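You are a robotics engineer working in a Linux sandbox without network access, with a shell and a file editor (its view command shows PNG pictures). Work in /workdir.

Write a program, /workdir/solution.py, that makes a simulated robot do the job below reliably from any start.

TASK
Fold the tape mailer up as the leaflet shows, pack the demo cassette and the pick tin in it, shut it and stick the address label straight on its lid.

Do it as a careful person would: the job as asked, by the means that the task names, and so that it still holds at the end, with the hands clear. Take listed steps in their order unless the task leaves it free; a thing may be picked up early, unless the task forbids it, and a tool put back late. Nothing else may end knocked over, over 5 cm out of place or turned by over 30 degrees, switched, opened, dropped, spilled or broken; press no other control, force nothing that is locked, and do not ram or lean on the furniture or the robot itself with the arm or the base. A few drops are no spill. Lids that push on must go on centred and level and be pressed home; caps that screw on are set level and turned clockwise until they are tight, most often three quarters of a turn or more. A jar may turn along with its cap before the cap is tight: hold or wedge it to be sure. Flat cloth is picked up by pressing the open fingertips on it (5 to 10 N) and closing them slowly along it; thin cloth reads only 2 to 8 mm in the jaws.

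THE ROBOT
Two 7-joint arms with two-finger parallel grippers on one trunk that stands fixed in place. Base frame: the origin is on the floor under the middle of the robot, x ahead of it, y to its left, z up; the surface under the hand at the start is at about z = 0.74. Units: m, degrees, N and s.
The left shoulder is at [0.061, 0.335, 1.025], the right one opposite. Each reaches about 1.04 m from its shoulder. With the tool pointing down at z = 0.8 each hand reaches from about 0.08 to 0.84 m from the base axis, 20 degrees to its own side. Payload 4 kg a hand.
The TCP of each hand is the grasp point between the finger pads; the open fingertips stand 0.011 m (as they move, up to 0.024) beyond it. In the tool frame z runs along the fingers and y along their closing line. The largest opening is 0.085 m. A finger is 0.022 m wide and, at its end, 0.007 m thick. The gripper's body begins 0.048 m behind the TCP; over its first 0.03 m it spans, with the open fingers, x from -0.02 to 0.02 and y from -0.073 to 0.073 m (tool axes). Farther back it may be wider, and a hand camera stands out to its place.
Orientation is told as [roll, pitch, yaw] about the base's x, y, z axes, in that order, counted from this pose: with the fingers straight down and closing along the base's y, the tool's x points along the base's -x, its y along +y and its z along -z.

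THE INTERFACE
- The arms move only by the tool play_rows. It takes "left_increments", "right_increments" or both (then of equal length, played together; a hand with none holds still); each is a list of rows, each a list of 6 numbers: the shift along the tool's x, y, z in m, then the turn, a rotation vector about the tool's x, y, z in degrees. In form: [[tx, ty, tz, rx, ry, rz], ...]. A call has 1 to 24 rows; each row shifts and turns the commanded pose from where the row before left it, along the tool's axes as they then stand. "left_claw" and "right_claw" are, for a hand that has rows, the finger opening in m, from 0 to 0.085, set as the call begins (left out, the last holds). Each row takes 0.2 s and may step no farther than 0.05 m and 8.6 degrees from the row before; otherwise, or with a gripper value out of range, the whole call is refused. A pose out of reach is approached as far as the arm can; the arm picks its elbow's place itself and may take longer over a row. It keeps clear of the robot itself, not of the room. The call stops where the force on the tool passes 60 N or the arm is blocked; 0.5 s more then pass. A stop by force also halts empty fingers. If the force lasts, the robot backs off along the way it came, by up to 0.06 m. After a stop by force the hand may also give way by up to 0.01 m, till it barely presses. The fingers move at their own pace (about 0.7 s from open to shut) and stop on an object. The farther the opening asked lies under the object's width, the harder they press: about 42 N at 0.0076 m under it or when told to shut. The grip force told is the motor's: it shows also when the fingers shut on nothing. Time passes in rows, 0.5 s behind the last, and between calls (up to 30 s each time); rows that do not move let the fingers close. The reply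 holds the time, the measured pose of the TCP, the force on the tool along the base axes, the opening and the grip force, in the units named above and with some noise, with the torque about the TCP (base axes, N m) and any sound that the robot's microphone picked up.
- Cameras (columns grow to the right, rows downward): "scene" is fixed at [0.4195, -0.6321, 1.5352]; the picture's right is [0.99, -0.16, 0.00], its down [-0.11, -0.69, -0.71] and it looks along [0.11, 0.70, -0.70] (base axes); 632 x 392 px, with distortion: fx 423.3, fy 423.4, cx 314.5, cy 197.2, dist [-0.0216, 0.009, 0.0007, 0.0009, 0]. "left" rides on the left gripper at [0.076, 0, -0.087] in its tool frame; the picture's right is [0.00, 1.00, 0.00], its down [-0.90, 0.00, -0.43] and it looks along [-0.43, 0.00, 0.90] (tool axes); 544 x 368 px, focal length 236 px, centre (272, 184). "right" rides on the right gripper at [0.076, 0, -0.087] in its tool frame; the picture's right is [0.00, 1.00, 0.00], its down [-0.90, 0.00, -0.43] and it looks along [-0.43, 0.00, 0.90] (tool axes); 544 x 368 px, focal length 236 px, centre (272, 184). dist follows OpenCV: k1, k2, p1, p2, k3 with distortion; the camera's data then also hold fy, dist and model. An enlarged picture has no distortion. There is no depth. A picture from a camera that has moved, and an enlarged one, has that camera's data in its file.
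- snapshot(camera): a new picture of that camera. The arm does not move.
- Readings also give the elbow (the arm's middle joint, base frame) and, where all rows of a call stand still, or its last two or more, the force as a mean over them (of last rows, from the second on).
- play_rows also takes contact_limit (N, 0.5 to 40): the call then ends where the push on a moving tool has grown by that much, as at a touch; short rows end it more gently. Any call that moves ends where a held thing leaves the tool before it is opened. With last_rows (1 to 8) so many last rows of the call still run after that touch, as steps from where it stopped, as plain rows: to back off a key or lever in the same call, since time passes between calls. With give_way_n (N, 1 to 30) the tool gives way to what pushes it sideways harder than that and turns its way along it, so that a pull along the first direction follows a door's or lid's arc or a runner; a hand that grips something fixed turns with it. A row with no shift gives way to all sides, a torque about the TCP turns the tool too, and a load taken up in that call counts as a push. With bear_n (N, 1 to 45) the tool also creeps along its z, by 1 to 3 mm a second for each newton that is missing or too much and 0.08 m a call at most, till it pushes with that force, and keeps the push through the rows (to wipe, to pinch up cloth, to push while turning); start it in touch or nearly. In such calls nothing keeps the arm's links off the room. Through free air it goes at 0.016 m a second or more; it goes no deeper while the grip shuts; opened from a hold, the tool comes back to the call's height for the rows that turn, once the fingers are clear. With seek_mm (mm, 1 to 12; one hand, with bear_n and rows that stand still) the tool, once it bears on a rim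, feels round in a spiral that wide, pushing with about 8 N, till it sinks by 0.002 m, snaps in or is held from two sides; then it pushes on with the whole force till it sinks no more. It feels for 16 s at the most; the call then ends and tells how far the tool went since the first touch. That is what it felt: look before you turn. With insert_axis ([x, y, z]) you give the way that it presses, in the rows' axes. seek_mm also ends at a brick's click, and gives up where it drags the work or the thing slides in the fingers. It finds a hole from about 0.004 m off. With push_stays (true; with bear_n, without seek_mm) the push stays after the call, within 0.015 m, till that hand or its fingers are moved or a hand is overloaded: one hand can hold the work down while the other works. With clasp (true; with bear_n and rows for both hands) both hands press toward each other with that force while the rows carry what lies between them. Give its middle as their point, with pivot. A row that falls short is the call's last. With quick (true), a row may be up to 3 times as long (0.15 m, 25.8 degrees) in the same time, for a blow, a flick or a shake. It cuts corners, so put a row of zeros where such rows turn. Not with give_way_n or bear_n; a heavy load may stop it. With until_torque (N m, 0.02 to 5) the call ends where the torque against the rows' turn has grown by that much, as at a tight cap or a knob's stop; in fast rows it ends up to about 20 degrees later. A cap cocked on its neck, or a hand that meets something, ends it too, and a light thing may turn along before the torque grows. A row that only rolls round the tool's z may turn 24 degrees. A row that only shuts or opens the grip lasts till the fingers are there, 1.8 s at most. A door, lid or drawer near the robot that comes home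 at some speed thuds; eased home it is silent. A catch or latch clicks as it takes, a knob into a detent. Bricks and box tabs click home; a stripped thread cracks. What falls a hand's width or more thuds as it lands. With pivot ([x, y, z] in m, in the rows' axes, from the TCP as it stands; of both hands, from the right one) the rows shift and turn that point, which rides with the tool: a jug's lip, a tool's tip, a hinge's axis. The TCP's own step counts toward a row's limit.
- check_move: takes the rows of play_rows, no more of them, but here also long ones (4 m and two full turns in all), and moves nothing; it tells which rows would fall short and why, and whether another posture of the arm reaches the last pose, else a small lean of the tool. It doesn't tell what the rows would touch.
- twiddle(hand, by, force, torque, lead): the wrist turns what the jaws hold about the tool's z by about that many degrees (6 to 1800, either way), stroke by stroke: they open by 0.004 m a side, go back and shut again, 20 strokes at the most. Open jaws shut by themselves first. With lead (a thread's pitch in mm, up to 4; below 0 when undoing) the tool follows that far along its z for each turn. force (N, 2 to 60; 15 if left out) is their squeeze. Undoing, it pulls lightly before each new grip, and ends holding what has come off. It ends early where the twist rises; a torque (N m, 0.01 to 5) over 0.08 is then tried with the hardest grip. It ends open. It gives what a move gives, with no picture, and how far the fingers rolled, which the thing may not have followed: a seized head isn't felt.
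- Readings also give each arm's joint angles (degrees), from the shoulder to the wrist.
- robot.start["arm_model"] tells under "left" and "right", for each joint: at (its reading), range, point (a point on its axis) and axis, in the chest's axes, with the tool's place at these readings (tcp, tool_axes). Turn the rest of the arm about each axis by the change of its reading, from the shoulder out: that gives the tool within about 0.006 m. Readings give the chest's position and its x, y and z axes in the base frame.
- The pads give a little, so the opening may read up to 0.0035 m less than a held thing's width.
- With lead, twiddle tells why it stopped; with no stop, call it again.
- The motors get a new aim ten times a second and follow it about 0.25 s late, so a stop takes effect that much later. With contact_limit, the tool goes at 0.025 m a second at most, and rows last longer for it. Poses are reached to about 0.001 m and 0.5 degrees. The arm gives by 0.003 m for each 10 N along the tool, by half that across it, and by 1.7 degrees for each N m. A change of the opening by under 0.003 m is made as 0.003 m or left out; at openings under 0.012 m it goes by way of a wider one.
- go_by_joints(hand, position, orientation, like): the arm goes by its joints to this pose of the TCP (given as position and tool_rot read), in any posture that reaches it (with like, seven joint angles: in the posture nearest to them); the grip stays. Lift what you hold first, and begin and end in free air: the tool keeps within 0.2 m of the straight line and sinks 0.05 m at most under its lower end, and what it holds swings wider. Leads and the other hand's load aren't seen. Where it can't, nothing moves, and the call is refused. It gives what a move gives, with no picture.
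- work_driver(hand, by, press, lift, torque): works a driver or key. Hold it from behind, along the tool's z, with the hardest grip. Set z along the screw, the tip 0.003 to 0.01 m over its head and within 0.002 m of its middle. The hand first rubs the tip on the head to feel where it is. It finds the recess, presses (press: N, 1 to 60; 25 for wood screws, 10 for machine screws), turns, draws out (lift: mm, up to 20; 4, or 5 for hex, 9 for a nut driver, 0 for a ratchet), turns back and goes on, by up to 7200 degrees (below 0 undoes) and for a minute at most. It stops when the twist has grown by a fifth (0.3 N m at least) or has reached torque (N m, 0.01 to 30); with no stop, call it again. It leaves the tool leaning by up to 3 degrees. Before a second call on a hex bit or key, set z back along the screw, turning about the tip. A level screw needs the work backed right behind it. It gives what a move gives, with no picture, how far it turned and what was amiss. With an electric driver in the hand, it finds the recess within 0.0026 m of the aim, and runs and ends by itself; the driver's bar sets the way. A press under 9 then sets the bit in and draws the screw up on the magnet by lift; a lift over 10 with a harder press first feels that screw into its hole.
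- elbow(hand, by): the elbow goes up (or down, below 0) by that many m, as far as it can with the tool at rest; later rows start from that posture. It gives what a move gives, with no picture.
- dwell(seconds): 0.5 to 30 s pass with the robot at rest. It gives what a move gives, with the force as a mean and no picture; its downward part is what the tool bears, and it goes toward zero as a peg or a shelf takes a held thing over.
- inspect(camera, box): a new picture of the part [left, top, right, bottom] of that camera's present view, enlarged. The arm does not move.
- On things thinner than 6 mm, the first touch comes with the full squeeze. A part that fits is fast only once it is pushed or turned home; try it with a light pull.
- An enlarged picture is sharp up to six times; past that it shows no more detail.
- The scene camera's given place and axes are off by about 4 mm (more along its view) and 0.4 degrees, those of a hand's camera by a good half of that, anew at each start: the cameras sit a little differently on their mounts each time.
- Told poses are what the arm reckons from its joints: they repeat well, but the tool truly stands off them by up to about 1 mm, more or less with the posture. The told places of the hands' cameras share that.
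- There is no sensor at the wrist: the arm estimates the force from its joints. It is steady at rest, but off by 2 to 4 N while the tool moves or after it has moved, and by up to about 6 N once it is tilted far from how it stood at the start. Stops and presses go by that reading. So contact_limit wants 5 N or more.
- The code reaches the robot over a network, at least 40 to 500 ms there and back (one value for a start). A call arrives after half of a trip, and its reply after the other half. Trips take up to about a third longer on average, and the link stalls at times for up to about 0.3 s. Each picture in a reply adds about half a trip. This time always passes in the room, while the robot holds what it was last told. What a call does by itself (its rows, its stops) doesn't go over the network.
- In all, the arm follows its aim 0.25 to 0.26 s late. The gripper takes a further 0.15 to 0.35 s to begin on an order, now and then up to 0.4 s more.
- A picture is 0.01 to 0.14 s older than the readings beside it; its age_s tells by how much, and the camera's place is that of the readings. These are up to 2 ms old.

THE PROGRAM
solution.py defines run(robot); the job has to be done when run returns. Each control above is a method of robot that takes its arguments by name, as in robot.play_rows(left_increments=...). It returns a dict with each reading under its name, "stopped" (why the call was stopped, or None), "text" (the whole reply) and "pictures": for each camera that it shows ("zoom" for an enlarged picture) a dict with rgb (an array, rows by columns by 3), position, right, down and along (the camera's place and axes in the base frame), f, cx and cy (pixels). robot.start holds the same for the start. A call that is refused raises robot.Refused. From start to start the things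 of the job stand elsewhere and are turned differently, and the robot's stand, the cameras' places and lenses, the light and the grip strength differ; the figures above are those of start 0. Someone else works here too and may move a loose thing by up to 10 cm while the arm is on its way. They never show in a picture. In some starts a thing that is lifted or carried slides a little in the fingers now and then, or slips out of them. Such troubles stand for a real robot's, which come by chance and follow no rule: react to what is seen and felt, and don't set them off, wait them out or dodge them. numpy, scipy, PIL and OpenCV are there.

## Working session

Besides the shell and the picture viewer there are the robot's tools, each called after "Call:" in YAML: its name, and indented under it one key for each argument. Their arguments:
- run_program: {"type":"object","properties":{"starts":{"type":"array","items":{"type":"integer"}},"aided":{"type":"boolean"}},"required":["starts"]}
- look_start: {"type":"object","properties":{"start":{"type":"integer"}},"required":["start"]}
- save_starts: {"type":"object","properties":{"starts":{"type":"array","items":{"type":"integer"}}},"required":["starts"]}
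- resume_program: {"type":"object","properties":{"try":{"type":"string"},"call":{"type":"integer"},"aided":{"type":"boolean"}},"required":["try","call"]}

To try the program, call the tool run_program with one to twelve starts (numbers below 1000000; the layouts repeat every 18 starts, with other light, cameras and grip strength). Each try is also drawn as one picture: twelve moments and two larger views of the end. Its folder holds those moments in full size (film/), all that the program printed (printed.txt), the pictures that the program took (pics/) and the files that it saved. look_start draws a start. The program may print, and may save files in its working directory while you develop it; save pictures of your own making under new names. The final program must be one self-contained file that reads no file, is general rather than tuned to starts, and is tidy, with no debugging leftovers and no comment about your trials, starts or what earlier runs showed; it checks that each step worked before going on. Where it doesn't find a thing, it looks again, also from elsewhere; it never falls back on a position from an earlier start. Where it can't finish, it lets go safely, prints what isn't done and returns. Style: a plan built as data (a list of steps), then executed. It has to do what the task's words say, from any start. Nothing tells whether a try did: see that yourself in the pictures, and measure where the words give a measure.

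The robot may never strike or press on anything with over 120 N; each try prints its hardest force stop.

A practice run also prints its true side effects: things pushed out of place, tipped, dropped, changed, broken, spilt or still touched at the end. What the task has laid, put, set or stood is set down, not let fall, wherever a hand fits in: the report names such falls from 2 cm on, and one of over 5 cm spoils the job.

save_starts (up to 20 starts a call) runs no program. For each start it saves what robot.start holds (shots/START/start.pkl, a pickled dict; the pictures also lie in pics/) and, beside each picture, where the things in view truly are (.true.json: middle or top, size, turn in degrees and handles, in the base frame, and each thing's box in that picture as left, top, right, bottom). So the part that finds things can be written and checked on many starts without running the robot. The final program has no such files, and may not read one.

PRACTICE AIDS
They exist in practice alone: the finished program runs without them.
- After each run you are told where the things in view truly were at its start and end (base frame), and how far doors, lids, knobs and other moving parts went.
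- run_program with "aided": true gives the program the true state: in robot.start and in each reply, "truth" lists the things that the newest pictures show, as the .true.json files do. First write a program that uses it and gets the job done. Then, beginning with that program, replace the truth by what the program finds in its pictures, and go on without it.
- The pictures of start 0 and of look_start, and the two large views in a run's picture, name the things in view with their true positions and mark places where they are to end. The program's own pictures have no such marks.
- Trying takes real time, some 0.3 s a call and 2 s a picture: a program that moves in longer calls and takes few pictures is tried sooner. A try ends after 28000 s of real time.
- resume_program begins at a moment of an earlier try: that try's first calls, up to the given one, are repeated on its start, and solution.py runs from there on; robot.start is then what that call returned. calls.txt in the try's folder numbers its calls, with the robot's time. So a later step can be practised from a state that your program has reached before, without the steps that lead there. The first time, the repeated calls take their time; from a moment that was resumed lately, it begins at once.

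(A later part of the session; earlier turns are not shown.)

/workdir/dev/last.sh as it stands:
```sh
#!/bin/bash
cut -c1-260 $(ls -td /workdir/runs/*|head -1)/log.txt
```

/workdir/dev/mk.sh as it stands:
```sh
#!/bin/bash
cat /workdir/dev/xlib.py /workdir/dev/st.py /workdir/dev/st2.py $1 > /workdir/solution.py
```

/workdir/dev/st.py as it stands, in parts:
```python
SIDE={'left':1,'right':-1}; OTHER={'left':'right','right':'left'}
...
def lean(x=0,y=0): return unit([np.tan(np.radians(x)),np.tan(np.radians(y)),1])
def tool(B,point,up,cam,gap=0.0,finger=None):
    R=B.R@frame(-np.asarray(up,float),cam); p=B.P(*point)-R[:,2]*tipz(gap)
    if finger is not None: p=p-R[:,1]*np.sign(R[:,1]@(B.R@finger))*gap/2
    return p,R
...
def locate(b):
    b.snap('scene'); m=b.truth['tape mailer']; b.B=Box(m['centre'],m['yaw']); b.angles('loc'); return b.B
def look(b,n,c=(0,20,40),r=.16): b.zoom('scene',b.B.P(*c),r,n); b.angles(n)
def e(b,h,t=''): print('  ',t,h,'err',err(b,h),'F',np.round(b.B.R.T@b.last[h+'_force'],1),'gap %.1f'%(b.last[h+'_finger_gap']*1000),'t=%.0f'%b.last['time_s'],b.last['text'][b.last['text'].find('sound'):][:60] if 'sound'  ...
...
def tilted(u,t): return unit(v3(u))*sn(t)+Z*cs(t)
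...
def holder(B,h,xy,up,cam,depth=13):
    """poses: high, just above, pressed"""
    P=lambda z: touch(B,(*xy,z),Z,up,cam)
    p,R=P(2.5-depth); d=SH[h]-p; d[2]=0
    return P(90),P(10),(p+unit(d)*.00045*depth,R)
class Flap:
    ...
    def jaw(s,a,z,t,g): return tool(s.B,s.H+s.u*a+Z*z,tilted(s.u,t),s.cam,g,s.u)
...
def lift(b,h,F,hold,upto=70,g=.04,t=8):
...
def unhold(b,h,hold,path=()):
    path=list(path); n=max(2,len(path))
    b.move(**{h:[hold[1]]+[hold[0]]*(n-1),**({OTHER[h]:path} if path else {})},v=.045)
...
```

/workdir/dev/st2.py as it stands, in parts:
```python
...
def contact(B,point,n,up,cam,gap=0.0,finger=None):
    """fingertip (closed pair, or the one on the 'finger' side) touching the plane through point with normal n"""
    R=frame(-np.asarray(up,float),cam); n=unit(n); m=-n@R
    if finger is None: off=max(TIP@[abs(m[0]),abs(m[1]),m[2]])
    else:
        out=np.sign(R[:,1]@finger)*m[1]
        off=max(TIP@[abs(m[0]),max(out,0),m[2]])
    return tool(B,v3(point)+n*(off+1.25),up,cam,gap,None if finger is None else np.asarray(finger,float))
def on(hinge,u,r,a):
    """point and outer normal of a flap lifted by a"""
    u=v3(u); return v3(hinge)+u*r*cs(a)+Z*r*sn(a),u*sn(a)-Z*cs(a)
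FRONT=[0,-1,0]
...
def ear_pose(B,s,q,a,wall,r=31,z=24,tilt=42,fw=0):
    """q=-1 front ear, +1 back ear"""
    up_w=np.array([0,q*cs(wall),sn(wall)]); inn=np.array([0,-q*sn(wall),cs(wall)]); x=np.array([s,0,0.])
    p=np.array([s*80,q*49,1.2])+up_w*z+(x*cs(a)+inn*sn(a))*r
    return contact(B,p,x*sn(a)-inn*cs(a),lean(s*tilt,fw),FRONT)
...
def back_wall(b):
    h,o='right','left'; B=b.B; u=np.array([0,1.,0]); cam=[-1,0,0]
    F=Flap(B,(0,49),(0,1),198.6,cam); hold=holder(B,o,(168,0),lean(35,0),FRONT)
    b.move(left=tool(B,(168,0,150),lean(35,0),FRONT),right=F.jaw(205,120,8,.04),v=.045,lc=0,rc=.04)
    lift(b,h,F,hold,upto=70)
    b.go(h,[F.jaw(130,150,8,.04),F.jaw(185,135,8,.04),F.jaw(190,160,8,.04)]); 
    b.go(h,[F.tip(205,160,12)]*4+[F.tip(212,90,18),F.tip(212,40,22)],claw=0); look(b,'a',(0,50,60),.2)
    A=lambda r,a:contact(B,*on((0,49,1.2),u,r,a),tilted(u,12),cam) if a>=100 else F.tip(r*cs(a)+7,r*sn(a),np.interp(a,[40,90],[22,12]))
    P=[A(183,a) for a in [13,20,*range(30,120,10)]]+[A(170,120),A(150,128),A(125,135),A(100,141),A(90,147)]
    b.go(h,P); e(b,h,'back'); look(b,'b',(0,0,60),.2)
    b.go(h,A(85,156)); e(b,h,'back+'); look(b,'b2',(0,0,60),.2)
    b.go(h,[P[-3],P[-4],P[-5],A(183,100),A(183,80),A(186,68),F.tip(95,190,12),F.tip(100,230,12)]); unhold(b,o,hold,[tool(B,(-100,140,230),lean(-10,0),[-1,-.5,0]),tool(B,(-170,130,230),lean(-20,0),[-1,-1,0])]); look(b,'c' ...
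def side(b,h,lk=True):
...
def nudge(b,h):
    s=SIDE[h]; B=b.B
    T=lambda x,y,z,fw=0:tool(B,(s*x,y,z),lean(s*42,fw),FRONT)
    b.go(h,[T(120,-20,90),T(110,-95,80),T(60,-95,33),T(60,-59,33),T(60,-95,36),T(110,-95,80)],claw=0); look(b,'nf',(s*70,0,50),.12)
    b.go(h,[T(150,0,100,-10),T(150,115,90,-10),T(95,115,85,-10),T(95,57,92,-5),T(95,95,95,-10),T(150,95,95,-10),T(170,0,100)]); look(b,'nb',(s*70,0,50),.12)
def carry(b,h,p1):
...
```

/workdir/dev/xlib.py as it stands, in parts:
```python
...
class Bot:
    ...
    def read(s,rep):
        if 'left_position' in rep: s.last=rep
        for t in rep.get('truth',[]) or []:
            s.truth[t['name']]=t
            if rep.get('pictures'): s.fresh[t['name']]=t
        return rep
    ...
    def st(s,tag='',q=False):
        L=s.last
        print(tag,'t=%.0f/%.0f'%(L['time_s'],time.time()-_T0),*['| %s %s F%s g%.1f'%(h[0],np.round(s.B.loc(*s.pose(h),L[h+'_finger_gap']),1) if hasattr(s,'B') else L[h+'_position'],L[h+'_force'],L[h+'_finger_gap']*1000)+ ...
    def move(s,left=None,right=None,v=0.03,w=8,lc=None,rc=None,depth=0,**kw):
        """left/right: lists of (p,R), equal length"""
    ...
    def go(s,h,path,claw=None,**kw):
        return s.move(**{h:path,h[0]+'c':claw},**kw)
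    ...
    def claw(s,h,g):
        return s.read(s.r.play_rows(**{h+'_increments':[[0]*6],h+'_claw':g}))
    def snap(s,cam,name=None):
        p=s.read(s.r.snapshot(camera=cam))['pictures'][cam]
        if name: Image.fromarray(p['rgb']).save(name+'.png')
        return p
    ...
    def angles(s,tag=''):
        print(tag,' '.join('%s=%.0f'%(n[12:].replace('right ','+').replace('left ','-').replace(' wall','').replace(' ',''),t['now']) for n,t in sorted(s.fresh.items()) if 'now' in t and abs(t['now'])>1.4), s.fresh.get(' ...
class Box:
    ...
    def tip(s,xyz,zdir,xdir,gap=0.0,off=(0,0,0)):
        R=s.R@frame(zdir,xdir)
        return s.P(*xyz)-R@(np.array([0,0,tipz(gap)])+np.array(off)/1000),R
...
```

```bash
cd /workdir/dev
cat e18.py e19.py; grep -n "def ears" -A14 *.py | head -40; cat ../runs/026_start9/log.txt | cut -c1-200; cat ../runs/025_start9/log.txt | cut -c1-200|head -20
```

```text
def run(robot):
    b=Bot(robot); B=locate(b)
    back_wall(b); B=locate(b)
    hold=holder(B,'right',(-52,-8),lean(-35,-5),FRONT)
    b.go('right',[tool(B,(-170,-8,170),lean(-35,-5),FRONT),hold[0],hold[1]],claw=0,v=.045); b.go('right',hold[2],v=.006); e(b,'right','hold')
    ears(b,'left'); side(b,'left')
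def run(robot):
    b=Bot(robot); B=locate(b)
    b.go('left',tool(B,(130,-30,130),lean(20,0),FRONT),v=.045)
    B=carry(b,'left',np.array([.42,.03,90]))
    hold=holder(B,'right',(-52,-8),lean(-35,-5),FRONT)
    b.move(left=[tool(B,(100,-54,120),lean(10,0),[1,-1,0]),tool(B,(150,-60,120),lean(30,0),FRONT),tool(B,(160,-70,110),lean(42,0),FRONT)],right=[tool(B,(-170,-8,170),lean(-35,-5),FRONT),hold[0],hold[1]],rc=0,lc=0,v=.045); b.go('right',hold[2],v=.006); e(b,'right','hold')
    ears(b,'left'); side(b,'left')
loc back=76 front=63 lid=10 [0.531, 0.039, 0.742] 91.0
loc back=76 front=63 lid=10 [0.531, 0.039, 0.742] 91.0
   pinch left err [-0.5  1.   0.9] F [-0.4  0.7  2.9] gap 2.8 t=86 
loc back=72 front=74 lid=9 [0.421, 0.03, 0.741] 90.0
   hold right err [ 1.1 -0.  10.1] F [ 0.7 -0.6 20.6] gap 0.0 t=97 
   ear left err [-0.4  1.1 -0.1] F [1.8 1.2 0.5] gap 0.0 t=101 
e1-1 back=72 front=70 +frontear=153 [0.421, 0.03, 0.741] 90.0
f1-1 back=72 front=68 lid=9 +frontear=79 [0.421, 0.03, 0.741] 90.0
   ear left err [-0.7  0.8 -0.4] F [2.9 0.3 0.2] gap 0.0 t=110 
e11 back=71 front=68 +backear=155 +frontear=79 [0.42, 0.03, 0.741] 90.0
f11 back=68 front=68 lid=8 [0.42, 0.03, 0.741] 90.0
   in left err [3.4 0.  1.6] F [ 7.5 -0.6  4.8] gap 47.2 t=118 
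g1 back=68 front=68 lid=8 +backear=80 +frontear=79 [0.42, 0.029, 0.741] 90.0
   first left err [-0.4  0.6 -0.7] F [-0.4  0.4 -0.3] gap 45.6 t=124 
h1 back=68 front=68 lid=8 +backear=80 +frontear=79 [0.42, 0.029, 0.741] 90.0
i1 back=68 front=68 lid=8 +frontear=79 [0.42, 0.029, 0.741] 90.0
   over left err [-0.4  1.  -0.1] F [0.9 0.6 0.7] gap 45.6 t=132 
j1 back=68 front=68 +backear=80 +frontear=79 [0.42, 0.029, 0.741] 90.0
   down left err [-0.3  1.5  0.2] F [1.1 2.2 2.3] gap 47.6 t=134 
k1 back=67 front=70 +backear=86 +frontear=82 [0.42, 0.029, 0.741] 90.0
   26 left err [-0.4  0.2 -0.7] F [-0.2  0.6  0. ] gap 26.5 t=136 
l1 back=67 front=71 +backear=80 +frontear=70 [0.42, 0.029, 0.741] 90.0
   shut left err [-0.   0.  -0.5] F [ 0.2  0.5 -1.1] gap 4.8 t=138 
m1 back=67 front=70 +backear=80 +frontear=68 [0.42, 0.029, 0.741] 90.0
n1 back=67 front=70 lid=8 [0.42, 0.029, 0.741] 90.0
loc front=74 [0.529, 0.039, 0.742] 90.0
   hold left err [-0.5 -5.2 10.5] F [-1.2 -2.9 18.1] gap 0.0 t=50 
   down right err [-0.1 -1.   0.1] F [-1.3 -0.5  1.2] gap 40.0 t=50 
   in right err [-0.8  2.6 -0.3] F [-3.   6.   1.5] gap 41.2 t=52 
   lifted right err [-0.5 -0.6  0.4] F [-1.9  1.2  1.7] gap 40.5 t=56 
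a front=74 lid=3 [0.532, 0.039, 0.742] 91.0
   back right err [ 0.2 -3.1  2.9] F [-1.6 -0.6  3.5] gap 0.0 t=70 
b back=138 front=74 lid=17 +backear=-3 [0.532, 0.039, 0.741] 91.0
   back+ right err [ 0.2 -4.   7.8] F [-2.6 -0.3 11.8] gap 0.0 t=71 
b2 back=142 front=65 lid=26 +backear=-9 [0.532, 0.039, 0.741] 91.0
c back=76 lid=10 [0.531, 0.039, 0.742] 91.0
loc back=76 lid=10 [0.531, 0.039, 0.742] 91.0
   hold right err [ 1.  -4.  10.4] F [-0.7 -0.3 16.2] gap 0.0 t=84 
   ear left err [-0.2 -0.5  0.6] F [-0.3  2.2  0.5] gap 0.0 t=90 
e1-1 back=76 front=64 +frontear=150 [0.531, 0.039, 0.741] 91.0
f1-1 back=76 front=63 lid=10 +frontear=81 [0.531, 0.039, 0.741] 91.0
   ear left err [0.1 0.6 0.5] F [ 1.4 -0.3  0.3] gap 0.0 t=98 
e11 back=64 front=63 lid=9 +backear=150 +frontear=81 [0.531, 0.039, 0.741] 91.0
f11 back=63 front=63 lid=9 [0.531, 0.039, 0.741] 91.0
   in left err [ 5.1 -3.4  6.9] F [ 5.9  0.7 11.6] gap 47.2 t=107 
```

```bash
cd /workdir/dev; grep -n "def ears" -A12 ../runs/026_start9/solution.py
```

```text
258:def ears(b,h):
259-    s=SIDE[h]; B=b.B
260-    for q in(-1,1):
261-        fw=-10 if q>0 else 0
262-        E=lambda a,w,**k:ear_pose(B,s,q,a,w,fw=fw,**k)
263-        a0=E(-25,74,r=38); up=lambda P,d,dz=0:(P[0]-P[1][:,2]*d+Z*dz,P[1])
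264-        b.go(h,[up(a0,.09,.02),up(a0,.05),a0],claw=0,v=.04)
265-        P=[E(a,w,z=z) for a,w,z in zip((0,20,40,60,80,100,120,135,153),(82,88,90,88,84,80,78,76,76),(26,26,26,26,25,22,18,14,10))]
266-        b.go(h,P); e(b,h,'ear'); look(b,'e%d%d'%(s,q),(s*70,0,30),.1)
267-        b.go(h,[P[6],P[4],E(60,76),up(E(60,76),.06),up(E(60,76),.09,.02)]); look(b,'f%d%d'%(s,q),(s*70,0,30),.1)
268-
269-def carry(b,h,p1):
270-    s=SIDE[h]; B=locate(b); w=b.truth['tape mailer front wall']['now']
```

```bash
cd /workdir/dev; python3 - <<'E'
s=open('st2.py').read()
s=s.replace("""    b.go(h,A(85,156)); e(b,h,'back+'); look(b,'b2',(0,0,60),.2)
    b.go(h,[P[-3],""","""    b.go(h,[A(60,140),A(46,142),A(46,160),A(46,178)]); e(b,h,'back+'); b.read(b.r.dwell(seconds=4)); look(b,'b2',(0,0,60),.2)
    b.go(h,[A(46,150),A(50,135),A(90,132),P[-3],""").replace("""+[A(170,120),A(150,128),A(125,135),A(100,141),A(90,147)]
    b.go(h,P); e(b,h,'back'); look(b,'b',(0,0,60),.2)""","""+[A(170,120),A(150,126),A(125,132),A(100,136),A(85,139)]
    b.go(h,P); e(b,h,'back')""").replace("""claw=0); look(b,'a',(0,50,60),.2)""","claw=0)")
s+='''
def up(P,d,dz=0): return P[0]-P[1][:,2]*d+Z*dz,P[1]
def ears(b,h):
    s=SIDE[h]; B=b.B
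    for q in(-1,1):
        fw=-10 if q>0 else 0
        E=lambda a,w,**k:ear_pose(B,s,q,a,w,fw=fw,**k)
        a0=E(-25,78,r=38)
        b.go(h,[up(a0,.09,.02),up(a0,.05),a0],claw=0,v=.04)
        P=[E(a,w,z=z) for a,w,z in zip((0,20,40,60,80,100,120,135,153),(84,88,90,88,86,83,80,78,78),(26,26,26,26,25,22,18,14,10))]
        b.go(h,P); b.read(b.r.dwell(seconds=4)); e(b,h,'ear'); look(b,'e%d%d'%(s,q),(s*70,0,30),.1)
        b.go(h,[P[6],P[4],E(60,76),up(E(60,76),.06),up(E(60,76),.09,.02)])
'''
open('st2.py','w').write(s)
E
cat > e28.py <<'E'
def run(robot):
    b=Bot(robot); B=locate(b); h='left'; o='right'; u=np.array([0,-1.,0]); cam=[1,0,0]
    hold=holder(B,o,(-120,0),lean(-35,0),FRONT)
    F=Flap(B,(24,-49),(0,-1),55.5,cam)
    b.move(left=[F.tip(45,90,10)]*3+[F.tip(45,90,10),F.tip(42,38,10)],right=[tool(B,(-170,0,150),lean(-35,0),FRONT),hold[0],hold[0],hold[1],hold[2]],lc=0,rc=0,v=.03)
    A=lambda a:contact(B,*on((24,-49,1.2),u,50,a),tilted(u,10),cam)
    b.go(h,[A(a) for a in(90,100,110,125,140,160,178)]); e(b,h,'front'); b.read(b.r.dwell(seconds=4)); look(b,'a',(0,-40,20),.1)
    b.go(h,[A(140),A(120),A(100),F.tip(45,50,10),F.tip(45,120,10)]); unhold(b,o,hold); B=locate(b)
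    back_wall(b); B=locate(b)
    b.go('left',tool(B,(130,-30,130),lean(20,0),FRONT),v=.045)
    B=carry(b,'left',np.array([.42,.03,90]))
    hold=holder(B,'right',(-52,-8),lean(-35,-5),FRONT)
    b.move(left=[tool(B,(100,-54,120),lean(10,0),[1,-1,0]),tool(B,(150,-60,120),lean(30,0),FRONT),tool(B,(160,-70,110),lean(42,0),FRONT)],right=[tool(B,(-170,-8,170),lean(-35,-5),FRONT),hold[0],hold[1]],rc=0,lc=0,v=.045); b.go('right',hold[2],v=.006); e(b,'right','hold')
    ears(b,h); nudge(b,h); side(b,h,False); look(b,'l',(70,0,50),.1)
    s=1; LK=lambda n:look(b,n+str(s),(s*70,0,50),.1)
    T=lambda x,y,z,t:tool(B,(s*x,y,z),lean(0,-t),FRONT)
    b.go(h,[T(76,0,28,10),T(75,25,28,44)]); e(b,h,'tilted'); LK('m')
    b.claw(h,.018); b.go(h,T(77.5,25,26,44)); e(b,h,'18'); LK('n')
    for i,z in enumerate((15,9,4,0)):
        b.go(h,T(77.5,25,z,44),v=.003); e(b,h,'down'); LK('o%d'%i)
        if b.last['left_force'][2]>22: break
    b.claw(h,.006); e(b,h,'6'); LK('p')
    b.claw(h,.03); e(b,h,'open'); b.go(h,T(76,25,35,44)); LK('q')
E
./mk.sh e28.py
```

```text
(no output)
```

Call:
resume_program:
  try: "019_start9"
  call: 23
  aided: true

```text
start 9: the program ran to its end; ended at 191 s after 79 calls; force stops 0; side effects: post box is still touched; post box right side is still touched; post box right inner is still touched; picture: runs/037_start9/film.png
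truly, at the start (base frame, m): tape mailer middle [0.494, 0.085, 0.741], turned 153.0 degrees; demo cassette middle [0.575, 0.369, 0.786], turned 9.0 degrees; tape mailer inside top [0.492, 0.082, 0.743], turned 153.0 degrees; pick tin middle [0.587, 0.3, 0.76], turned 9.0 degrees; address label middle [0.46, -0.27, 0.816], turned -75.0 degrees; order board middle [0.58, 0.339, 0.751], turned 9.0 degrees; tape mailer right front ear middle [0.438, 0.198, 0.741], turned to -0.0 degrees (shut 90.0, open 0.0); tape mailer front wall middle [0.529, 0.153, 0.741], turned to 0.0 degrees (shut 90.0, open 0.0); tape mailer lid middle [0.426, -0.05, 0.741], turned to -0.0 degrees (shut 90.0, open 0.0); tape mailer left lid wing middle [0.507, -0.091, 0.741], turned to 0.0 degrees (shut 90.0, open 0.0); tape mailer tuck flap middle [0.393, -0.113, 0.741], turned to -0.0 degrees (shut 90.0, open 0.0); tape mailer left front ear middle [0.618, 0.107, 0.741], turned to -0.0 degrees (shut 90.0, open 0.0); label feeder middle [0.513, -0.256, 0.777], turned -75.0 degrees; tape mailer back wall middle [0.46, 0.017, 0.741], turned to -0.0 degrees (shut 90.0, open 0.0); tape mailer right outer wall middle [0.395, 0.136, 0.741], turned to -0.0 degrees (shut 90.0, open 0.0); tape mailer left back ear middle [0.55, -0.027, 0.741], turned to 0.0 degrees (shut 90.0, open 0.0)
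truly, at the end (base frame, m): tape mailer middle [0.421, 0.028, 0.742], turned 91.0 degrees; demo cassette middle [0.575, 0.369, 0.786], turned 9.0 degrees; tape mailer inside top [0.417, 0.028, 0.744], turned 91.0 degrees; address label middle [0.46, -0.27, 0.816], turned -75.0 degrees; tape mailer right inner wall middle [0.42, 0.102, 0.783], turned to 138.8 degrees (shut 90.0, open 0.0); tape mailer right wall top middle [0.42, 0.118, 0.801], turned to 12.4 degrees (shut 90.0, open 0.0); tape mailer right outer wall middle [0.42, 0.115, 0.77], turned to 81.7 degrees (shut 90.0, open 0.0); tape mailer left outer wall middle [0.423, -0.083, 0.742], turned to 1.1 degrees (shut 90.0, open 0.0); tape mailer left front ear middle [0.489, -0.068, 0.765], turned to -37.4 degrees (shut 90.0, open 0.0); tape mailer left wall top middle [0.423, -0.114, 0.742], turned to 0.7 degrees (shut 90.0, open 0.0); tape mailer right front ear middle [0.487, 0.125, 0.767], turned to -40.5 degrees (shut 90.0, open 0.0); tape mailer front wall middle [0.475, 0.028, 0.769], turned to 80.6 degrees (shut 90.0, open 0.0); tape mailer right back ear middle [0.345, 0.128, 0.744], turned to 1.2 degrees (shut 90.0, open 0.0); tape mailer left back ear middle [0.348, -0.074, 0.742], turned to 1.4 degrees (shut 90.0, open 0.0); tape mailer left inner wall middle [0.424, -0.144, 0.743], turned to -0.0 degrees (shut 90.0, open 0.0); tape mailer back wall middle [0.345, 0.027, 0.742], turned to -0.1 degrees (shut 90.0, open 0.0)
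truly, parts that move: tape mailer right front ear turns from 90 (shut) to 0 (open) degrees: -0 at the start, -76.2 to -0 on the way, -40.5 at the end; tape mailer front wall turns from 90 (shut) to 0 (open) degrees: 0 at the start, 0 to 162.5 on the way, 80.6 at the end; tape mailer lid turns from 90 (shut) to 0 (open) degrees: -0 at the start, -0 to 0.3 on the way, 0.3 at the end; tape mailer left lid wing turns from 90 (shut) to 0 (open) degrees: 0 at the start, 0 to 0.2 on the way, 0.2 at the end; tape mailer tuck flap turns from 90 (shut) to 0 (open) degrees: -0 at the start, -1 to 0.7 on the way, 0.7 at the end; tape mailer left front ear turns from 90 (shut) to 0 (open) degrees: -0 at the start, -76.2 to -0 on the way, -37.4 at the end; tape mailer back wall turns from 90 (shut) to 0 (open) degrees: -0 at the start, -0.1 to 0.3 on the way, -0.1 at the end; tape mailer right outer wall turns from 90 (shut) to 0 (open) degrees: -0 at the start, -0.7 to 90.7 on the way, 81.7 at the end
```

```bash
cd /workdir/dev; ./last.sh | cut -c1-170
```

```text
loc front=74 [0.529, 0.039, 0.742] 90.0
   front left err [-0.1 -9.2 24.4] F [ 4.  -4.9 35.2] gap 0.0 t=53 
a front=162 -frontear=-76 +frontear=-76 [0.529, 0.039, 0.741] 90.0
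loc front=93 -frontear=-38 +frontear=-38 [0.528, 0.038, 0.742] 90.0
   hold left err [-1.5 -3.2 10.7] F [-1.3  1.1 20.5] gap 0.0 t=69 
   down right err [-0.5 -0.5  0.2] F [-0.8 -0.3  0.6] gap 40.0 t=69 
   in right err [-1.1  2.3  0.6] F [-2.5  3.9  1.4] gap 40.7 t=71 
   lifted right err [-0.9 -0.3  0.8] F [-1.7  0.6 -0.9] gap 40.0 t=75 
   back right err [-1.2 -0.7  0.9] F [-1.6 -0.2 -0.3] gap 0.0 t=87 
   back+ right err [-0.5 -1.1  1.3] F [-0.5 -0.5  0.1] gap 0.0 t=89 
b2 front=93 -frontear=-38 +frontear=-38 [0.531, 0.039, 0.742] 91.0
c front=93 +frontear=-38 [0.531, 0.039, 0.742] 91.0
loc front=93 +frontear=-38 [0.531, 0.039, 0.742] 91.0
loc front=93 -frontear=-38 +frontear=-38 [0.531, 0.039, 0.742] 91.0
   pinch left err [-0.1 -0.1  0.1] F [-0.7  0.2 -0.5] gap 2.8 t=109 
loc front=90 -frontear=-38 +frontear=-38 [0.423, 0.029, 0.742] 90.0
   hold right err [ 1.8 -2.4 10.2] F [ 0.3  0.2 19.8] gap 0.0 t=119 
   ear left err [-0.4  0.5 -0.4] F [ 0.1  1.4 -0.1] gap 0.0 t=128 
e1-1 front=84 -frontear=-37 +frontear=-38 [0.422, 0.029, 0.741] 91.0
   ear left err [-0.1  0.  -0.3] F [-0.3  1.3 -0.8] gap 0.0 t=140 
e11 front=84 -frontear=-37 +frontear=-38 [0.422, 0.029, 0.741] 91.0
nf front=89 -frontear=-37 +frontear=-29 [0.422, 0.029, 0.741] 91.0
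nb front=89 -frontear=-37 +frontear=-29 [0.422, 0.029, 0.741] 91.0
   in left err [ 4.8 -0.7  1.7] F [ 7.5 -1.4  5.7] gap 31.2 t=158 
   pinch left err [ 0.2  0.5 -0.5] F [1.3 0.8 0.1] gap 3.2 t=162 
   raised left err [ 1.3 -0.1 -0.5] F [ 0.8 -1.9 -2. ] gap 3.2 t=164 
   over left err [2.2 0.  1.8] F [4.1 0.1 5.6] gap 47.2 t=170 
   down left err [-0.1  1.  -0.3] F [ 1.  -0.2  0.9] gap 45.2 t=172 
   26 left err [ 1.6  0.5 -0.4] F [2.3 0.6 1.6] gap 27.2 t=173 
l front=81 -frontear=-37 +frontear=-40 +inner=141 +outer=82 +walltop=10 [0.421, 0.029, 0.741] 91.0
   tilted left err [ 0.7 -0.9  0.1] F [ 0.1 -1.4  1.6] gap 26.7 t=176 
m1 front=80 -frontear=-37 +frontear=-43 +inner=146 +outer=85 +walltop=10 [0.421, 0.028, 0.741] 91.0
   18 left err [ 0.7 -0.1  0.4] F [ 2.6 -2.   1.9] gap 17.6 t=178 
n1 front=80 -frontear=-37 +frontear=-44 +inner=155 +outer=87 +walltop=11 [0.421, 0.028, 0.741] 91.0
TEXT stopped in row 3 (left hand): the held thing left the tool; the commanded pose is now the measured one
STOP stopped in row 3 (left hand): the held thing left the tool; the commanded p
   down left err [ 0.9 -1.1  3.6] F [2.9 1.3 9.4] gap 17.2 t=182 
o01 front=80 -frontear=-37 +frontear=-44 +inner=154 +outer=87 +walltop=14 [0.421, 0.028, 0.741] 90.0
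   down left err [ 0.5 -1.4  8.3] F [ 4.1  4.  20.9] gap 17.2 t=183 
o11 front=80 -frontear=-37 +frontear=-44 +inner=154 +outer=87 +walltop=14 [0.421, 0.028, 0.741] 90.0
   down left err [ 0.4 -1.9 12.9] F [ 4.2  4.7 29. ] gap 17.6 t=185 
o21 front=80 -frontear=-37 +frontear=-44 +inner=154 +outer=87 +walltop=14 [0.422, 0.028, 0.741] 90.0
   6 left err [ 1.6 -2.1 12.3] F [ 8.3  4.2 29.5] gap 16.0 t=187 
p1 front=80 -frontear=-37 +frontear=-44 +inner=155 +outer=86 +walltop=16 [0.422, 0.028, 0.741] 90.0
   open left err [ 3.  -1.8 13.1] F [-0.1  1.   1. ] gap 30.0 t=190 
q1 front=81 -frontear=-37 +frontear=-40 +inner=139 +outer=82 +walltop=12 [0.421, 0.028, 0.742] 91.0
```

```bash
cd /workdir/dev
python3 - <<'E'
s=open('st2.py').read()
s=s.replace("""    b.move(left=tool(B,(168,0,150),lean(35,0),FRONT),right=F.jaw(205,120,8,.04),v=.045,lc=0,rc=.04)
    lift(b,h,F,hold,upto=70)
    b.go(h,[F.jaw(130,150,8,.04),F.jaw(185,135,8,.04),F.jaw(190,160,8,.04)]); 
    b.go(h,[F.tip(205,160,12)]*4+[F.tip(212,90,18),F.tip(212,40,22)],claw=0)
""","""    hb=holder(B,o,(15,15),lean(35,-10),FRONT)
    b.move(left=tool(B,(100,0,150),lean(35,0),FRONT),right=F.jaw(205,120,8,.04),v=.045,lc=0,rc=.04)
    lift(b,h,F,hb,upto=70); need(b,'back wall',50)
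    b.go(h,[F.jaw(130,150,8,.04),F.jaw(185,135,8,.04),F.jaw(190,160,8,.04)]); 
    b.go(o,[hb[1],tool(B,(30,0,40),lean(35,0),FRONT),tool(B,(168,0,40),lean(35,0),FRONT),hold[1]],v=.045);b.go(o,hold[2],v=.006)
    b.go(h,[F.tip(205,160,12)]*4+[F.tip(212,90,18),F.tip(212,40,22)],claw=0)
""").replace("A(46,160),A(46,178)]","A(46,155),A(46,167)]")
s+='''
def need(b,part,lo,hi=999):
    b.snap('scene'); t=b.fresh.get('tape mailer '+part); b.angles('need')
    if t and not lo<=t['now']<=hi: raise Exception(part)
'''
open('st2.py','w').write(s)
s=open('e28.py').read()
s=s.replace("u,50,a","u,45,a").replace("160,178)","155,167)").replace("back_wall(b); B=locate(b)","back_wall(b); need(b,'back wall',75); B=locate(b)").replace("side(b,h,False);","need(b,'right back ear',78); side(b,h,False);")
open('e28.py','w').write(s)
E
./mk.sh e28.py
```

```text
(no output)
```

Call:
resume_program:
  try: "019_start9"
  call: 23
  aided: true

```text
start 9: the program ran to its end; ended at 197 s after 84 calls; force stops 0; side effects: post box is still touched; post box right inner is still touched; picture: runs/038_start9/film.png
truly, at the start (base frame, m): tape mailer middle [0.494, 0.085, 0.741], turned 153.0 degrees; demo cassette middle [0.575, 0.369, 0.786], turned 9.0 degrees; tape mailer inside top [0.492, 0.082, 0.743], turned 153.0 degrees; pick tin middle [0.587, 0.3, 0.76], turned 9.0 degrees; address label middle [0.46, -0.27, 0.816], turned -75.0 degrees; order board middle [0.58, 0.339, 0.751], turned 9.0 degrees; tape mailer right front ear middle [0.438, 0.198, 0.741], turned to -0.0 degrees (shut 90.0, open 0.0); tape mailer front wall middle [0.529, 0.153, 0.741], turned to 0.0 degrees (shut 90.0, open 0.0); tape mailer lid middle [0.426, -0.05, 0.741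], turned to -0.0 degrees (shut 90.0, open 0.0); tape mailer left lid wing middle [0.507, -0.091, 0.741], turned to 0.0 degrees (shut 90.0, open 0.0); tape mailer tuck flap middle [0.393, -0.113, 0.741], turned to -0.0 degrees (shut 90.0, open 0.0); tape mailer left front ear middle [0.618, 0.107, 0.741], turned to -0.0 degrees (shut 90.0, open 0.0); label feeder middle [0.513, -0.256, 0.777], turned -75.0 degrees; tape mailer back wall middle [0.46, 0.017, 0.741], turned to -0.0 degrees (shut 90.0, open 0.0); tape mailer right outer wall middle [0.395, 0.136, 0.741], turned to -0.0 degrees (shut 90.0, open 0.0); tape mailer left back ear middle [0.55, -0.027, 0.741], turned to 0.0 degrees (shut 90.0, open 0.0)
truly, at the end (base frame, m): tape mailer middle [0.412, 0.032, 0.742], turned 97.0 degrees; demo cassette middle [0.575, 0.369, 0.786], turned 9.0 degrees; tape mailer inside top [0.408, 0.032, 0.744], turned 97.0 degrees; address label middle [0.46, -0.27, 0.816], turned -75.0 degrees; tape mailer right wall top middle [0.402, 0.114, 0.801], turned to 38.3 degrees (shut 90.0, open 0.0); tape mailer right inner wall middle [0.404, 0.099, 0.78], turned to 113.1 degrees (shut 90.0, open 0.0); tape mailer right outer wall middle [0.401, 0.115, 0.771], turned to 88.6 degrees (shut 90.0, open 0.0); tape mailer right front ear middle [0.434, 0.116, 0.772], turned to 89.0 degrees (shut 90.0, open 0.0); tape mailer left outer wall middle [0.425, -0.078, 0.742], turned to 1.0 degrees (shut 90.0, open 0.0); tape mailer left front ear middle [0.482, -0.06, 0.766], turned to -15.2 degrees (shut 90.0, open 0.0); tape mailer left wall top middle [0.429, -0.109, 0.742], turned to 0.7 degrees (shut 90.0, open 0.0); tape mailer left back ear middle [0.36, -0.075, 0.764], turned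 to -20.8 degrees (shut 90.0, open 0.0); tape mailer front wall middle [0.465, 0.039, 0.769], turned to 80.0 degrees (shut 90.0, open 0.0); tape mailer right back ear middle [0.332, 0.121, 0.765], turned to -32.8 degrees (shut 90.0, open 0.0); tape mailer back wall middle [0.355, 0.025, 0.769], turned to 72.5 degrees (shut 90.0, open 0.0); tape mailer left inner wall middle [0.433, -0.138, 0.743], turned to -0.0 degrees (shut 90.0, open 0.0)
truly, parts that move: tape mailer right front ear turns from 90 (shut) to 0 (open) degrees: -0 at the start, -37 to 165.6 on the way, 89 at the end; tape mailer front wall turns from 90 (shut) to 0 (open) degrees: 0 at the start, 0 to 151.4 on the way, 80 at the end; tape mailer lid turns from 90 (shut) to 0 (open) degrees: -0 at the start, -4.6 to 12.7 on the way, 0.9 at the end; tape mailer left lid wing turns from 90 (shut) to 0 (open) degrees: 0 at the start, -1.2 to 0.2 on the way, -1.2 at the end; tape mailer tuck flap turns from 90 (shut) to 0 (open) degrees: -0 at the start, -0.1 to 5 on the way, 1.3 at the end; tape mailer left front ear turns from 90 (shut) to 0 (open) degrees: -0 at the start, -37 to -0 on the way, -15.2 at the end; tape mailer back wall turns from 90 (shut) to 0 (open) degrees: -0 at the start, -0 to 156.8 on the way, 72.5 at the end; tape mailer right outer wall turns from 90 (shut) to 0 (open) degrees: -0 at the start, -0.1 to 93.5 on the way, 88.6 at the end
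```

```bash
cd /workdir/dev; ./last.sh | cut -c1-170
```

```text
loc front=74 [0.529, 0.039, 0.742] 90.0
   front left err [-0.4 -8.8 16.5] F [ 1.7 -9.2 20.7] gap 0.0 t=53 
a front=151 -frontear=-37 +frontear=-37 [0.529, 0.039, 0.741] 90.0
loc front=88 -frontear=-15 +frontear=-15 [0.528, 0.039, 0.742] 90.0
   hold left err [-2.1 -3.  10.1] F [ 0.2  2.2 17.2] gap 0.0 t=69 
   down right err [-0.1 -0.5  0.9] F [-0.8 -0.1  0.3] gap 40.0 t=69 
   in right err [-0.6  3.2  0.1] F [-3.   5.1  1.2] gap 40.7 t=71 
   lifted right err [-0.8 -0.3  1.5] F [-2.2  1.4  0.5] gap 40.5 t=75 
need back=60 front=88 lid=13 +frontear=-15 tuckflap=5 [0.529, 0.039, 0.741] 90.0
   back right err [-0.2  0.1  2. ] F [-0.9  1.7  1.2] gap 0.0 t=91 
   back+ right err [-0.1  1.6 19.5] F [-7.6 13.5 31.1] gap 0.0 t=93 
b2 back=157 front=73 -backear=-58 lid=-5 +backear=-58 +frontear=-15 [0.529, 0.039, 0.741] 90.0
c back=90 lid=2 +backear=-28 +frontear=-15 [0.529, 0.039, 0.742] 90.0
need back=90 lid=2 +backear=-28 +frontear=-15 [0.529, 0.039, 0.742] 90.0
loc back=90 lid=2 +backear=-28 +frontear=-15 [0.529, 0.039, 0.742] 90.0
loc back=90 front=70 lid=2 +backear=-28 +frontear=-15 [0.529, 0.039, 0.742] 90.0
   pinch left err [-0.2  0.2  0.7] F [ 0.1  0.  -0.3] gap 2.8 t=113 
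loc back=87 front=88 -frontear=-15 +backear=-28 +frontear=-15 [0.423, 0.03, 0.741] 90.0
   hold right err [ 1.7 -2.9 10.3] F [-0.1 -1.  21.1] gap 0.0 t=124 
   ear left err [-0.3 -0.3 -0.1] F [ 0.6  2.2 -1. ] gap 0.0 t=134 
e1-1 back=86 front=76 -backear=-28 -frontear=-15 +backear=-28 +frontear=165 [0.42, 0.029, 0.741] 92.0
   ear left err [-1.  -0.6 -1. ] F [ 0.6  0.5 -0.3] gap 0.0 t=146 
e11 back=84 front=76 -backear=-28 -frontear=-15 +backear=-28 +frontear=97 [0.42, 0.029, 0.741] 92.0
nf back=84 front=81 -backear=-27 -frontear=-15 +frontear=97 [0.42, 0.029, 0.741] 92.0
nb back=90 front=81 -backear=-27 -frontear=-15 [0.42, 0.029, 0.741] 92.0
need back=90 front=81 -backear=-27 -frontear=-15 [0.42, 0.029, 0.741] 92.0
   in left err [ 4.7 -1.2  1.9] F [9.3 0.4 7.1] gap 31.6 t=164 
   pinch left err [-0.  -0.7 -0.6] F [0.8 0.1 0.9] gap 3.6 t=168 
   raised left err [ 0.4 -1.7 -0.9] F [ 1.2 -4.7 -2.8] gap 3.6 t=170 
   over left err [ 3.5 -1.3  1.3] F [10.5  0.5  8.8] gap 49.1 t=176 
   down left err [ 4.4 -0.7  4.4] F [12.3  3.3 15.6] gap 52.4 t=178 
   26 left err [-1.  -1.   2.2] F [-0.   0.1  4.9] gap 27.6 t=179 
l back=76 front=80 -backear=-27 -frontear=-15 +backear=-38 +frontear=90 +inner=134 +outer=90 +walltop=16 [0.419, 0.028, 0.742] 92.0
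TEXT stopped in row 3 (left hand): the held thing left the tool; the commanded pose is now the measured one
STOP stopped in row 3 (left hand): the held thing left the tool; the commanded p
   tilted left err [ 1.1 -2.6  2.7] F [ 1.2 -2.7  5.3] gap 27.2 t=183 
m1 back=67 front=80 -backear=-24 -frontear=-15 +backear=-24 +frontear=90 +inner=132 +outer=90 +walltop=23 [0.41, 0.032, 0.742] 98.0
   18 left err [ 2.2 -2.   2.8] F [ 3.  -1.3  6.8] gap 20.0 t=186 
n1 back=67 front=81 -backear=-24 -frontear=-15 +backear=-24 +frontear=90 +inner=126 +outer=90 +walltop=42 [0.41, 0.031, 0.742] 98.0
   down left err [ 3.  -1.8  3.9] F [ 6.1  0.9 10.1] gap 19.6 t=188 
o01 back=67 front=81 -backear=-24 -frontear=-15 +backear=-24 +frontear=90 +inner=124 +outer=90 +walltop=48 [0.41, 0.031, 0.742] 98.0
   down left err [ 2.9 -2.3  9.2] F [ 6.8  2.9 21.9] gap 19.6 t=189 
o11 back=66 front=81 -backear=-24 -frontear=-15 +backear=-24 +frontear=90 +inner=123 +outer=90 +walltop=49 [0.41, 0.031, 0.743] 98.0
   down left err [ 3.2 -2.8 13.4] F [ 7.5  4.2 30.7] gap 19.6 t=191 
o21 back=66 front=80 -backear=-24 -frontear=-15 +backear=-25 +frontear=90 +inner=123 +outer=90 +walltop=49 [0.411, 0.031, 0.743] 98.0
   6 left err [ 4.2 -3.5 13.1] F [10.2  2.7 29.5] gap 16.4 t=193 
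p1 back=66 front=80 -backear=-24 -frontear=-15 +backear=-25 +frontear=90 +inner=123 +outer=91 +walltop=55 [0.411, 0.031, 0.743] 98.0
   open left err [ 5.  -4.8 13.6] F [ 0.3  0.6 -1.4] gap 30.0 t=196 
q1 back=72 front=80 -backear=-21 -frontear=-15 +backear=-33 +frontear=89 +inner=113 +outer=88 +walltop=38 [0.412, 0.032, 0.742] 97.0
```

```bash
cd /workdir/dev
grep -E " 1(1[6-9]|2[0-7])\.[0-9] s" ../runs/038_start9/calls.txt
python3 - <<'E'
s=open('st2.py').read()
s=s.replace("""a0=E(-25,78,r=38)
        b.go(h,[up(a0,.09,.02),up(a0,.05),a0],claw=0,v=.04)
        P=[E(a,w,z=z) for a,w,z in zip((0,20,40,60,80,100,120,135,153),(84,88,90,88,86,83,80,78,78),(26,26,26,26,25,22,18,14,10))]""","""a0=E(-48,84,r=34)
        b.go(h,[up(a0,.09,.02),up(a0,.05),a0],claw=0,v=.04)
        P=[E(a,w,z=z) for a,w,z in zip((-22,0,20,40,60,80,100,120,135,146),(86,88,90,90,90,88,86,84,82,81),(26,26,26,26,26,25,22,18,14,11))]""").replace("[P[6],P[4],E(60,76),up(E(60,76),.06),up(E(60,76),.09,.02)]","[P[7],P[5],E(60,84),up(E(60,84),.06),up(E(60,84),.09,.02)]")
s=s.replace("T(60,-95,33),T(60,-59,33),T(60,-95,36)","T(62,-95,42),T(62,-58,42),T(62,-95,44)")
open('st2.py','w').write(s)
E
cat > e29.py <<'E'
def run(robot):
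    b=Bot(robot); B=locate(b); h='left'; b.st()
    b.cmd['right']=holder(Box((.423,.03),90),'right',(-52,-8),lean(-35,-5),FRONT)[2]
    ears(b,h); B=locate(b); nudge(b,h); need(b,'right back ear',78); B=locate(b); side(b,h,False); look(b,'l',(70,0,50),.1)
    s=1; LK=lambda n:look(b,n+str(s),(s*70,0,50),.1)
    T=lambda x,y,z,t:tool(B,(s*x,y,z),lean(0,-t),FRONT)
    b.claw(h,.03); b.go(h,[T(74,0,28,10),T(74,25,28,44)]); e(b,h,'tilted'); LK('m')
    b.claw(h,.018); b.go(h,T(77.5,25,26,44)); e(b,h,'18'); LK('n')
    for i,z in enumerate((15,9,4,0)):
        b.go(h,T(77.5,25,z,44),v=.003); e(b,h,'down'); LK('o%d'%i)
        if b.last['left_force'][2]>22: break
    b.claw(h,.006); e(b,h,'6'); LK('p')
    b.claw(h,.03); e(b,h,'open'); b.go(h,T(76,25,35,44)); LK('q')
E
./mk.sh e29.py
```

```text
59 117.0 s play_rows
60 118.2 s play_rows
61 118.5 s snapshot
62 122.5 s play_rows
63 124.0 s play_rows
64 125.7 s play_rows
```

Call:
resume_program:
  try: "038_start9"
  call: 63
  aided: true

```text
start 9: the program ran to its end; ended at 199 s after 50 calls; force stops 1, the hardest at 67 N; side effects: post box is still touched; picture: runs/039_start9/film.png
truly, at the start (base frame, m): tape mailer middle [0.494, 0.085, 0.741], turned 153.0 degrees; demo cassette middle [0.575, 0.369, 0.786], turned 9.0 degrees; tape mailer inside top [0.492, 0.082, 0.743], turned 153.0 degrees; pick tin middle [0.587, 0.3, 0.76], turned 9.0 degrees; address label middle [0.46, -0.27, 0.816], turned -75.0 degrees; order board middle [0.58, 0.339, 0.751], turned 9.0 degrees; tape mailer right front ear middle [0.438, 0.198, 0.741], turned to -0.0 degrees (shut 90.0, open 0.0); tape mailer front wall middle [0.529, 0.153, 0.741], turned to 0.0 degrees (shut 90.0, open 0.0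); tape mailer lid middle [0.426, -0.05, 0.741], turned to -0.0 degrees (shut 90.0, open 0.0); tape mailer left lid wing middle [0.507, -0.091, 0.741], turned to 0.0 degrees (shut 90.0, open 0.0); tape mailer tuck flap middle [0.393, -0.113, 0.741], turned to -0.0 degrees (shut 90.0, open 0.0); tape mailer left front ear middle [0.618, 0.107, 0.741], turned to -0.0 degrees (shut 90.0, open 0.0); label feeder middle [0.513, -0.256, 0.777], turned -75.0 degrees; tape mailer back wall middle [0.46, 0.017, 0.741], turned to -0.0 degrees (shut 90.0, open 0.0); tape mailer right outer wall middle [0.395, 0.136, 0.741], turned to -0.0 degrees (shut 90.0, open 0.0); tape mailer left back ear middle [0.55, -0.027, 0.741], turned to 0.0 degrees (shut 90.0, open 0.0)
truly, at the end (base frame, m): tape mailer middle [0.419, 0.012, 0.741], turned 94.0 degrees; demo cassette middle [0.575, 0.369, 0.786], turned 9.0 degrees; tape mailer inside top [0.415, 0.012, 0.743], turned 94.0 degrees; address label middle [0.46, -0.27, 0.816], turned -75.0 degrees; tape mailer right front ear middle [0.443, 0.098, 0.769], turned to 79.4 degrees (shut 90.0, open 0.0); tape mailer right outer wall middle [0.411, 0.123, 0.742], turned to 0.0 degrees (shut 90.0, open 0.0); tape mailer right back ear middle [0.352, 0.106, 0.767], turned to -27.9 degrees (shut 90.0, open 0.0); tape mailer left outer wall middle [0.427, -0.099, 0.742], turned to 0.1 degrees (shut 90.0, open 0.0); tape mailer left front ear middle [0.483, -0.084, 0.767], turned to -15.2 degrees (shut 90.0, open 0.0); tape mailer front wall middle [0.47, 0.016, 0.769], turned to 85.9 degrees (shut 90.0, open 0.0); tape mailer right lid wing middle [0.361, 0.1, 0.844], turned to 1.3 degrees (shut 90.0, open 0.0); tape mailer right wall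 top middle [0.409, 0.154, 0.742], turned to 0.2 degrees (shut 90.0, open 0.0); tape mailer back wall middle [0.369, 0.009, 0.769], turned to 87.9 degrees (shut 90.0, open 0.0); tape mailer left back ear middle [0.367, -0.091, 0.767], turned to -27.3 degrees (shut 90.0, open 0.0); tape mailer left wall top middle [0.429, -0.129, 0.742], turned to 0.6 degrees (shut 90.0, open 0.0); tape mailer right inner wall middle [0.407, 0.184, 0.742], turned to -0.1 degrees (shut 90.0, open 0.0)
truly, parts that move: tape mailer right front ear turns from 90 (shut) to 0 (open) degrees: -0 at the start, -37 to 159.1 on the way, 79.4 at the end; tape mailer front wall turns from 90 (shut) to 0 (open) degrees: 0 at the start, 0 to 151.4 on the way, 85.9 at the end; tape mailer lid turns from 90 (shut) to 0 (open) degrees: -0 at the start, -4.6 to 12.7 on the way, 0.5 at the end; tape mailer left lid wing turns from 90 (shut) to 0 (open) degrees: 0 at the start, -0.4 to 0.2 on the way, -0.4 at the end; tape mailer tuck flap turns from 90 (shut) to 0 (open) degrees: -0 at the start, -0.1 to 5 on the way, 1.3 at the end; tape mailer left front ear turns from 90 (shut) to 0 (open) degrees: -0 at the start, -37 to -0 on the way, -15.2 at the end; tape mailer back wall turns from 90 (shut) to 0 (open) degrees: -0 at the start, -0 to 156.8 on the way, 87.9 at the end; tape mailer right outer wall turns from 90 (shut) to 0 (open) degrees: -0 at the start, -0.1 to 0.7 on the way, 0 at the end
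```

```bash
cd /workdir/dev; ./last.sh | cut -c1-170
```

```text
loc back=87 front=88 -backear=-28 -frontear=-15 +frontear=-15 [0.423, 0.03, 0.741] 90.0
 t=124/189 | l [159.7 -70.2 109.8] F[-1.2, 0.9, 1.0] g0.0 | r [-53.9  -6.7   4.3] F[1.0, -0.1, 21.1] g0.0
   ear left err [-0.3  1.1  0.7] F [0.7 2.2 1.1] gap 0.0 t=134 
e1-1 back=86 front=79 -backear=-28 -frontear=-15 +backear=-28 +frontear=158 [0.418, 0.028, 0.741] 93.0
TEXT stopped in row 7 (left hand): the force on the tool passed its limit at 67 N (the readings are from after the stop); the commanded pose is now the measured one
STOP stopped in row 7 (left hand): the force on the tool passed its limit at 67 
   ear left err [ 0.3 -1.  -1.3] F [1.4 1.1 0. ] gap 0.0 t=146 
e11 back=77 front=78 -backear=-27 -frontear=-15 +backear=-28 +frontear=92 [0.42, 0.024, 0.741] 94.0
loc back=77 front=78 -backear=-27 -frontear=-15 [0.42, 0.024, 0.741] 94.0
nf back=77 front=88 -backear=-27 -frontear=-15 +frontear=92 [0.419, 0.024, 0.741] 95.0
nb back=90 front=88 -backear=-27 -frontear=-15 [0.42, 0.024, 0.741] 94.0
need back=90 front=88 -backear=-27 -frontear=-15 [0.42, 0.024, 0.741] 94.0
loc back=90 front=88 -backear=-27 -frontear=-15 [0.42, 0.024, 0.741] 94.0
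   in left err [ 4.2 -1.4  1.7] F [7.5 0.8 6.9] gap 31.2 t=164 
   pinch left err [-0.4  0.1 -1. ] F [-0.6  0.5  0.5] gap 0.0 t=168 
   raised left err [-0.5 -0.7 -1.3] F [-1.3 -0.  -0.2] gap 0.0 t=170 
   over left err [-0.8 -0.  -1.7] F [0.9 0.4 0.1] gap 45.2 t=176 
   down left err [-0.1 -0.6 -1.7] F [-0.1  1.7 -2. ] gap 45.2 t=178 
   26 left err [-0.2 -0.3 -2.2] F [-0.2 -0.1 -0.6] gap 26.0 t=179 
l back=88 front=88 -backear=-27 -frontear=-15 +backear=-28 +frontear=92 [0.419, 0.012, 0.741] 94.0
   tilted left err [ 0.8 -1.  -1.3] F [0.6 0.7 0.1] gap 30.0 t=183 
m1 back=88 front=88 -backear=-27 -frontear=-15 +backear=-28 +frontear=92 [0.419, 0.012, 0.741] 94.0
   18 left err [ 0.2  0.2 -1.6] F [ 0.6  0.3 -1.2] gap 18.1 t=186 
n1 back=88 front=88 -backear=-27 -frontear=-15 +backear=-28 +frontear=88 [0.419, 0.012, 0.741] 94.0
   down left err [-0.2 -0.2 -1.6] F [ 0.8  1.  -0.6] gap 18.3 t=188 
o01 back=88 front=87 -backear=-27 -frontear=-15 +backear=-28 +frontear=82 [0.419, 0.012, 0.741] 94.0
   down left err [-0.3 -0.2  1.4] F [-0.2  1.6  6.2] gap 18.3 t=189 
o11 back=88 front=87 -backear=-27 -frontear=-15 +backear=-28 +frontear=77 [0.419, 0.012, 0.741] 94.0
   down left err [-0.5 -0.3  6.1] F [ 1.6  3.2 16.1] gap 18.3 t=191 
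o21 back=88 front=87 -backear=-27 -frontear=-15 +backear=-28 +frontear=77 [0.419, 0.012, 0.741] 94.0
   down left err [-0.5 -0.3  9.9] F [ 3.1  4.6 25.4] gap 18.3 t=192 
o31 back=88 front=87 -backear=-27 -frontear=-15 +backear=-28 +frontear=77 [0.419, 0.012, 0.741] 94.0
   6 left err [-2.4 -0.9 10.3] F [-1.1  1.7 24.3] gap 8.4 t=195 
p1 back=88 front=86 -backear=-27 -frontear=-15 +backear=-28 +frontear=77 [0.419, 0.012, 0.741] 94.0
   open left err [-2.8 -0.9 10.7] F [-0.1 -0.3 -0.6] gap 30.0 t=198 
q1 back=88 front=86 -backear=-27 -frontear=-15 +backear=-28 +frontear=79 [0.419, 0.012, 0.741] 94.0
```

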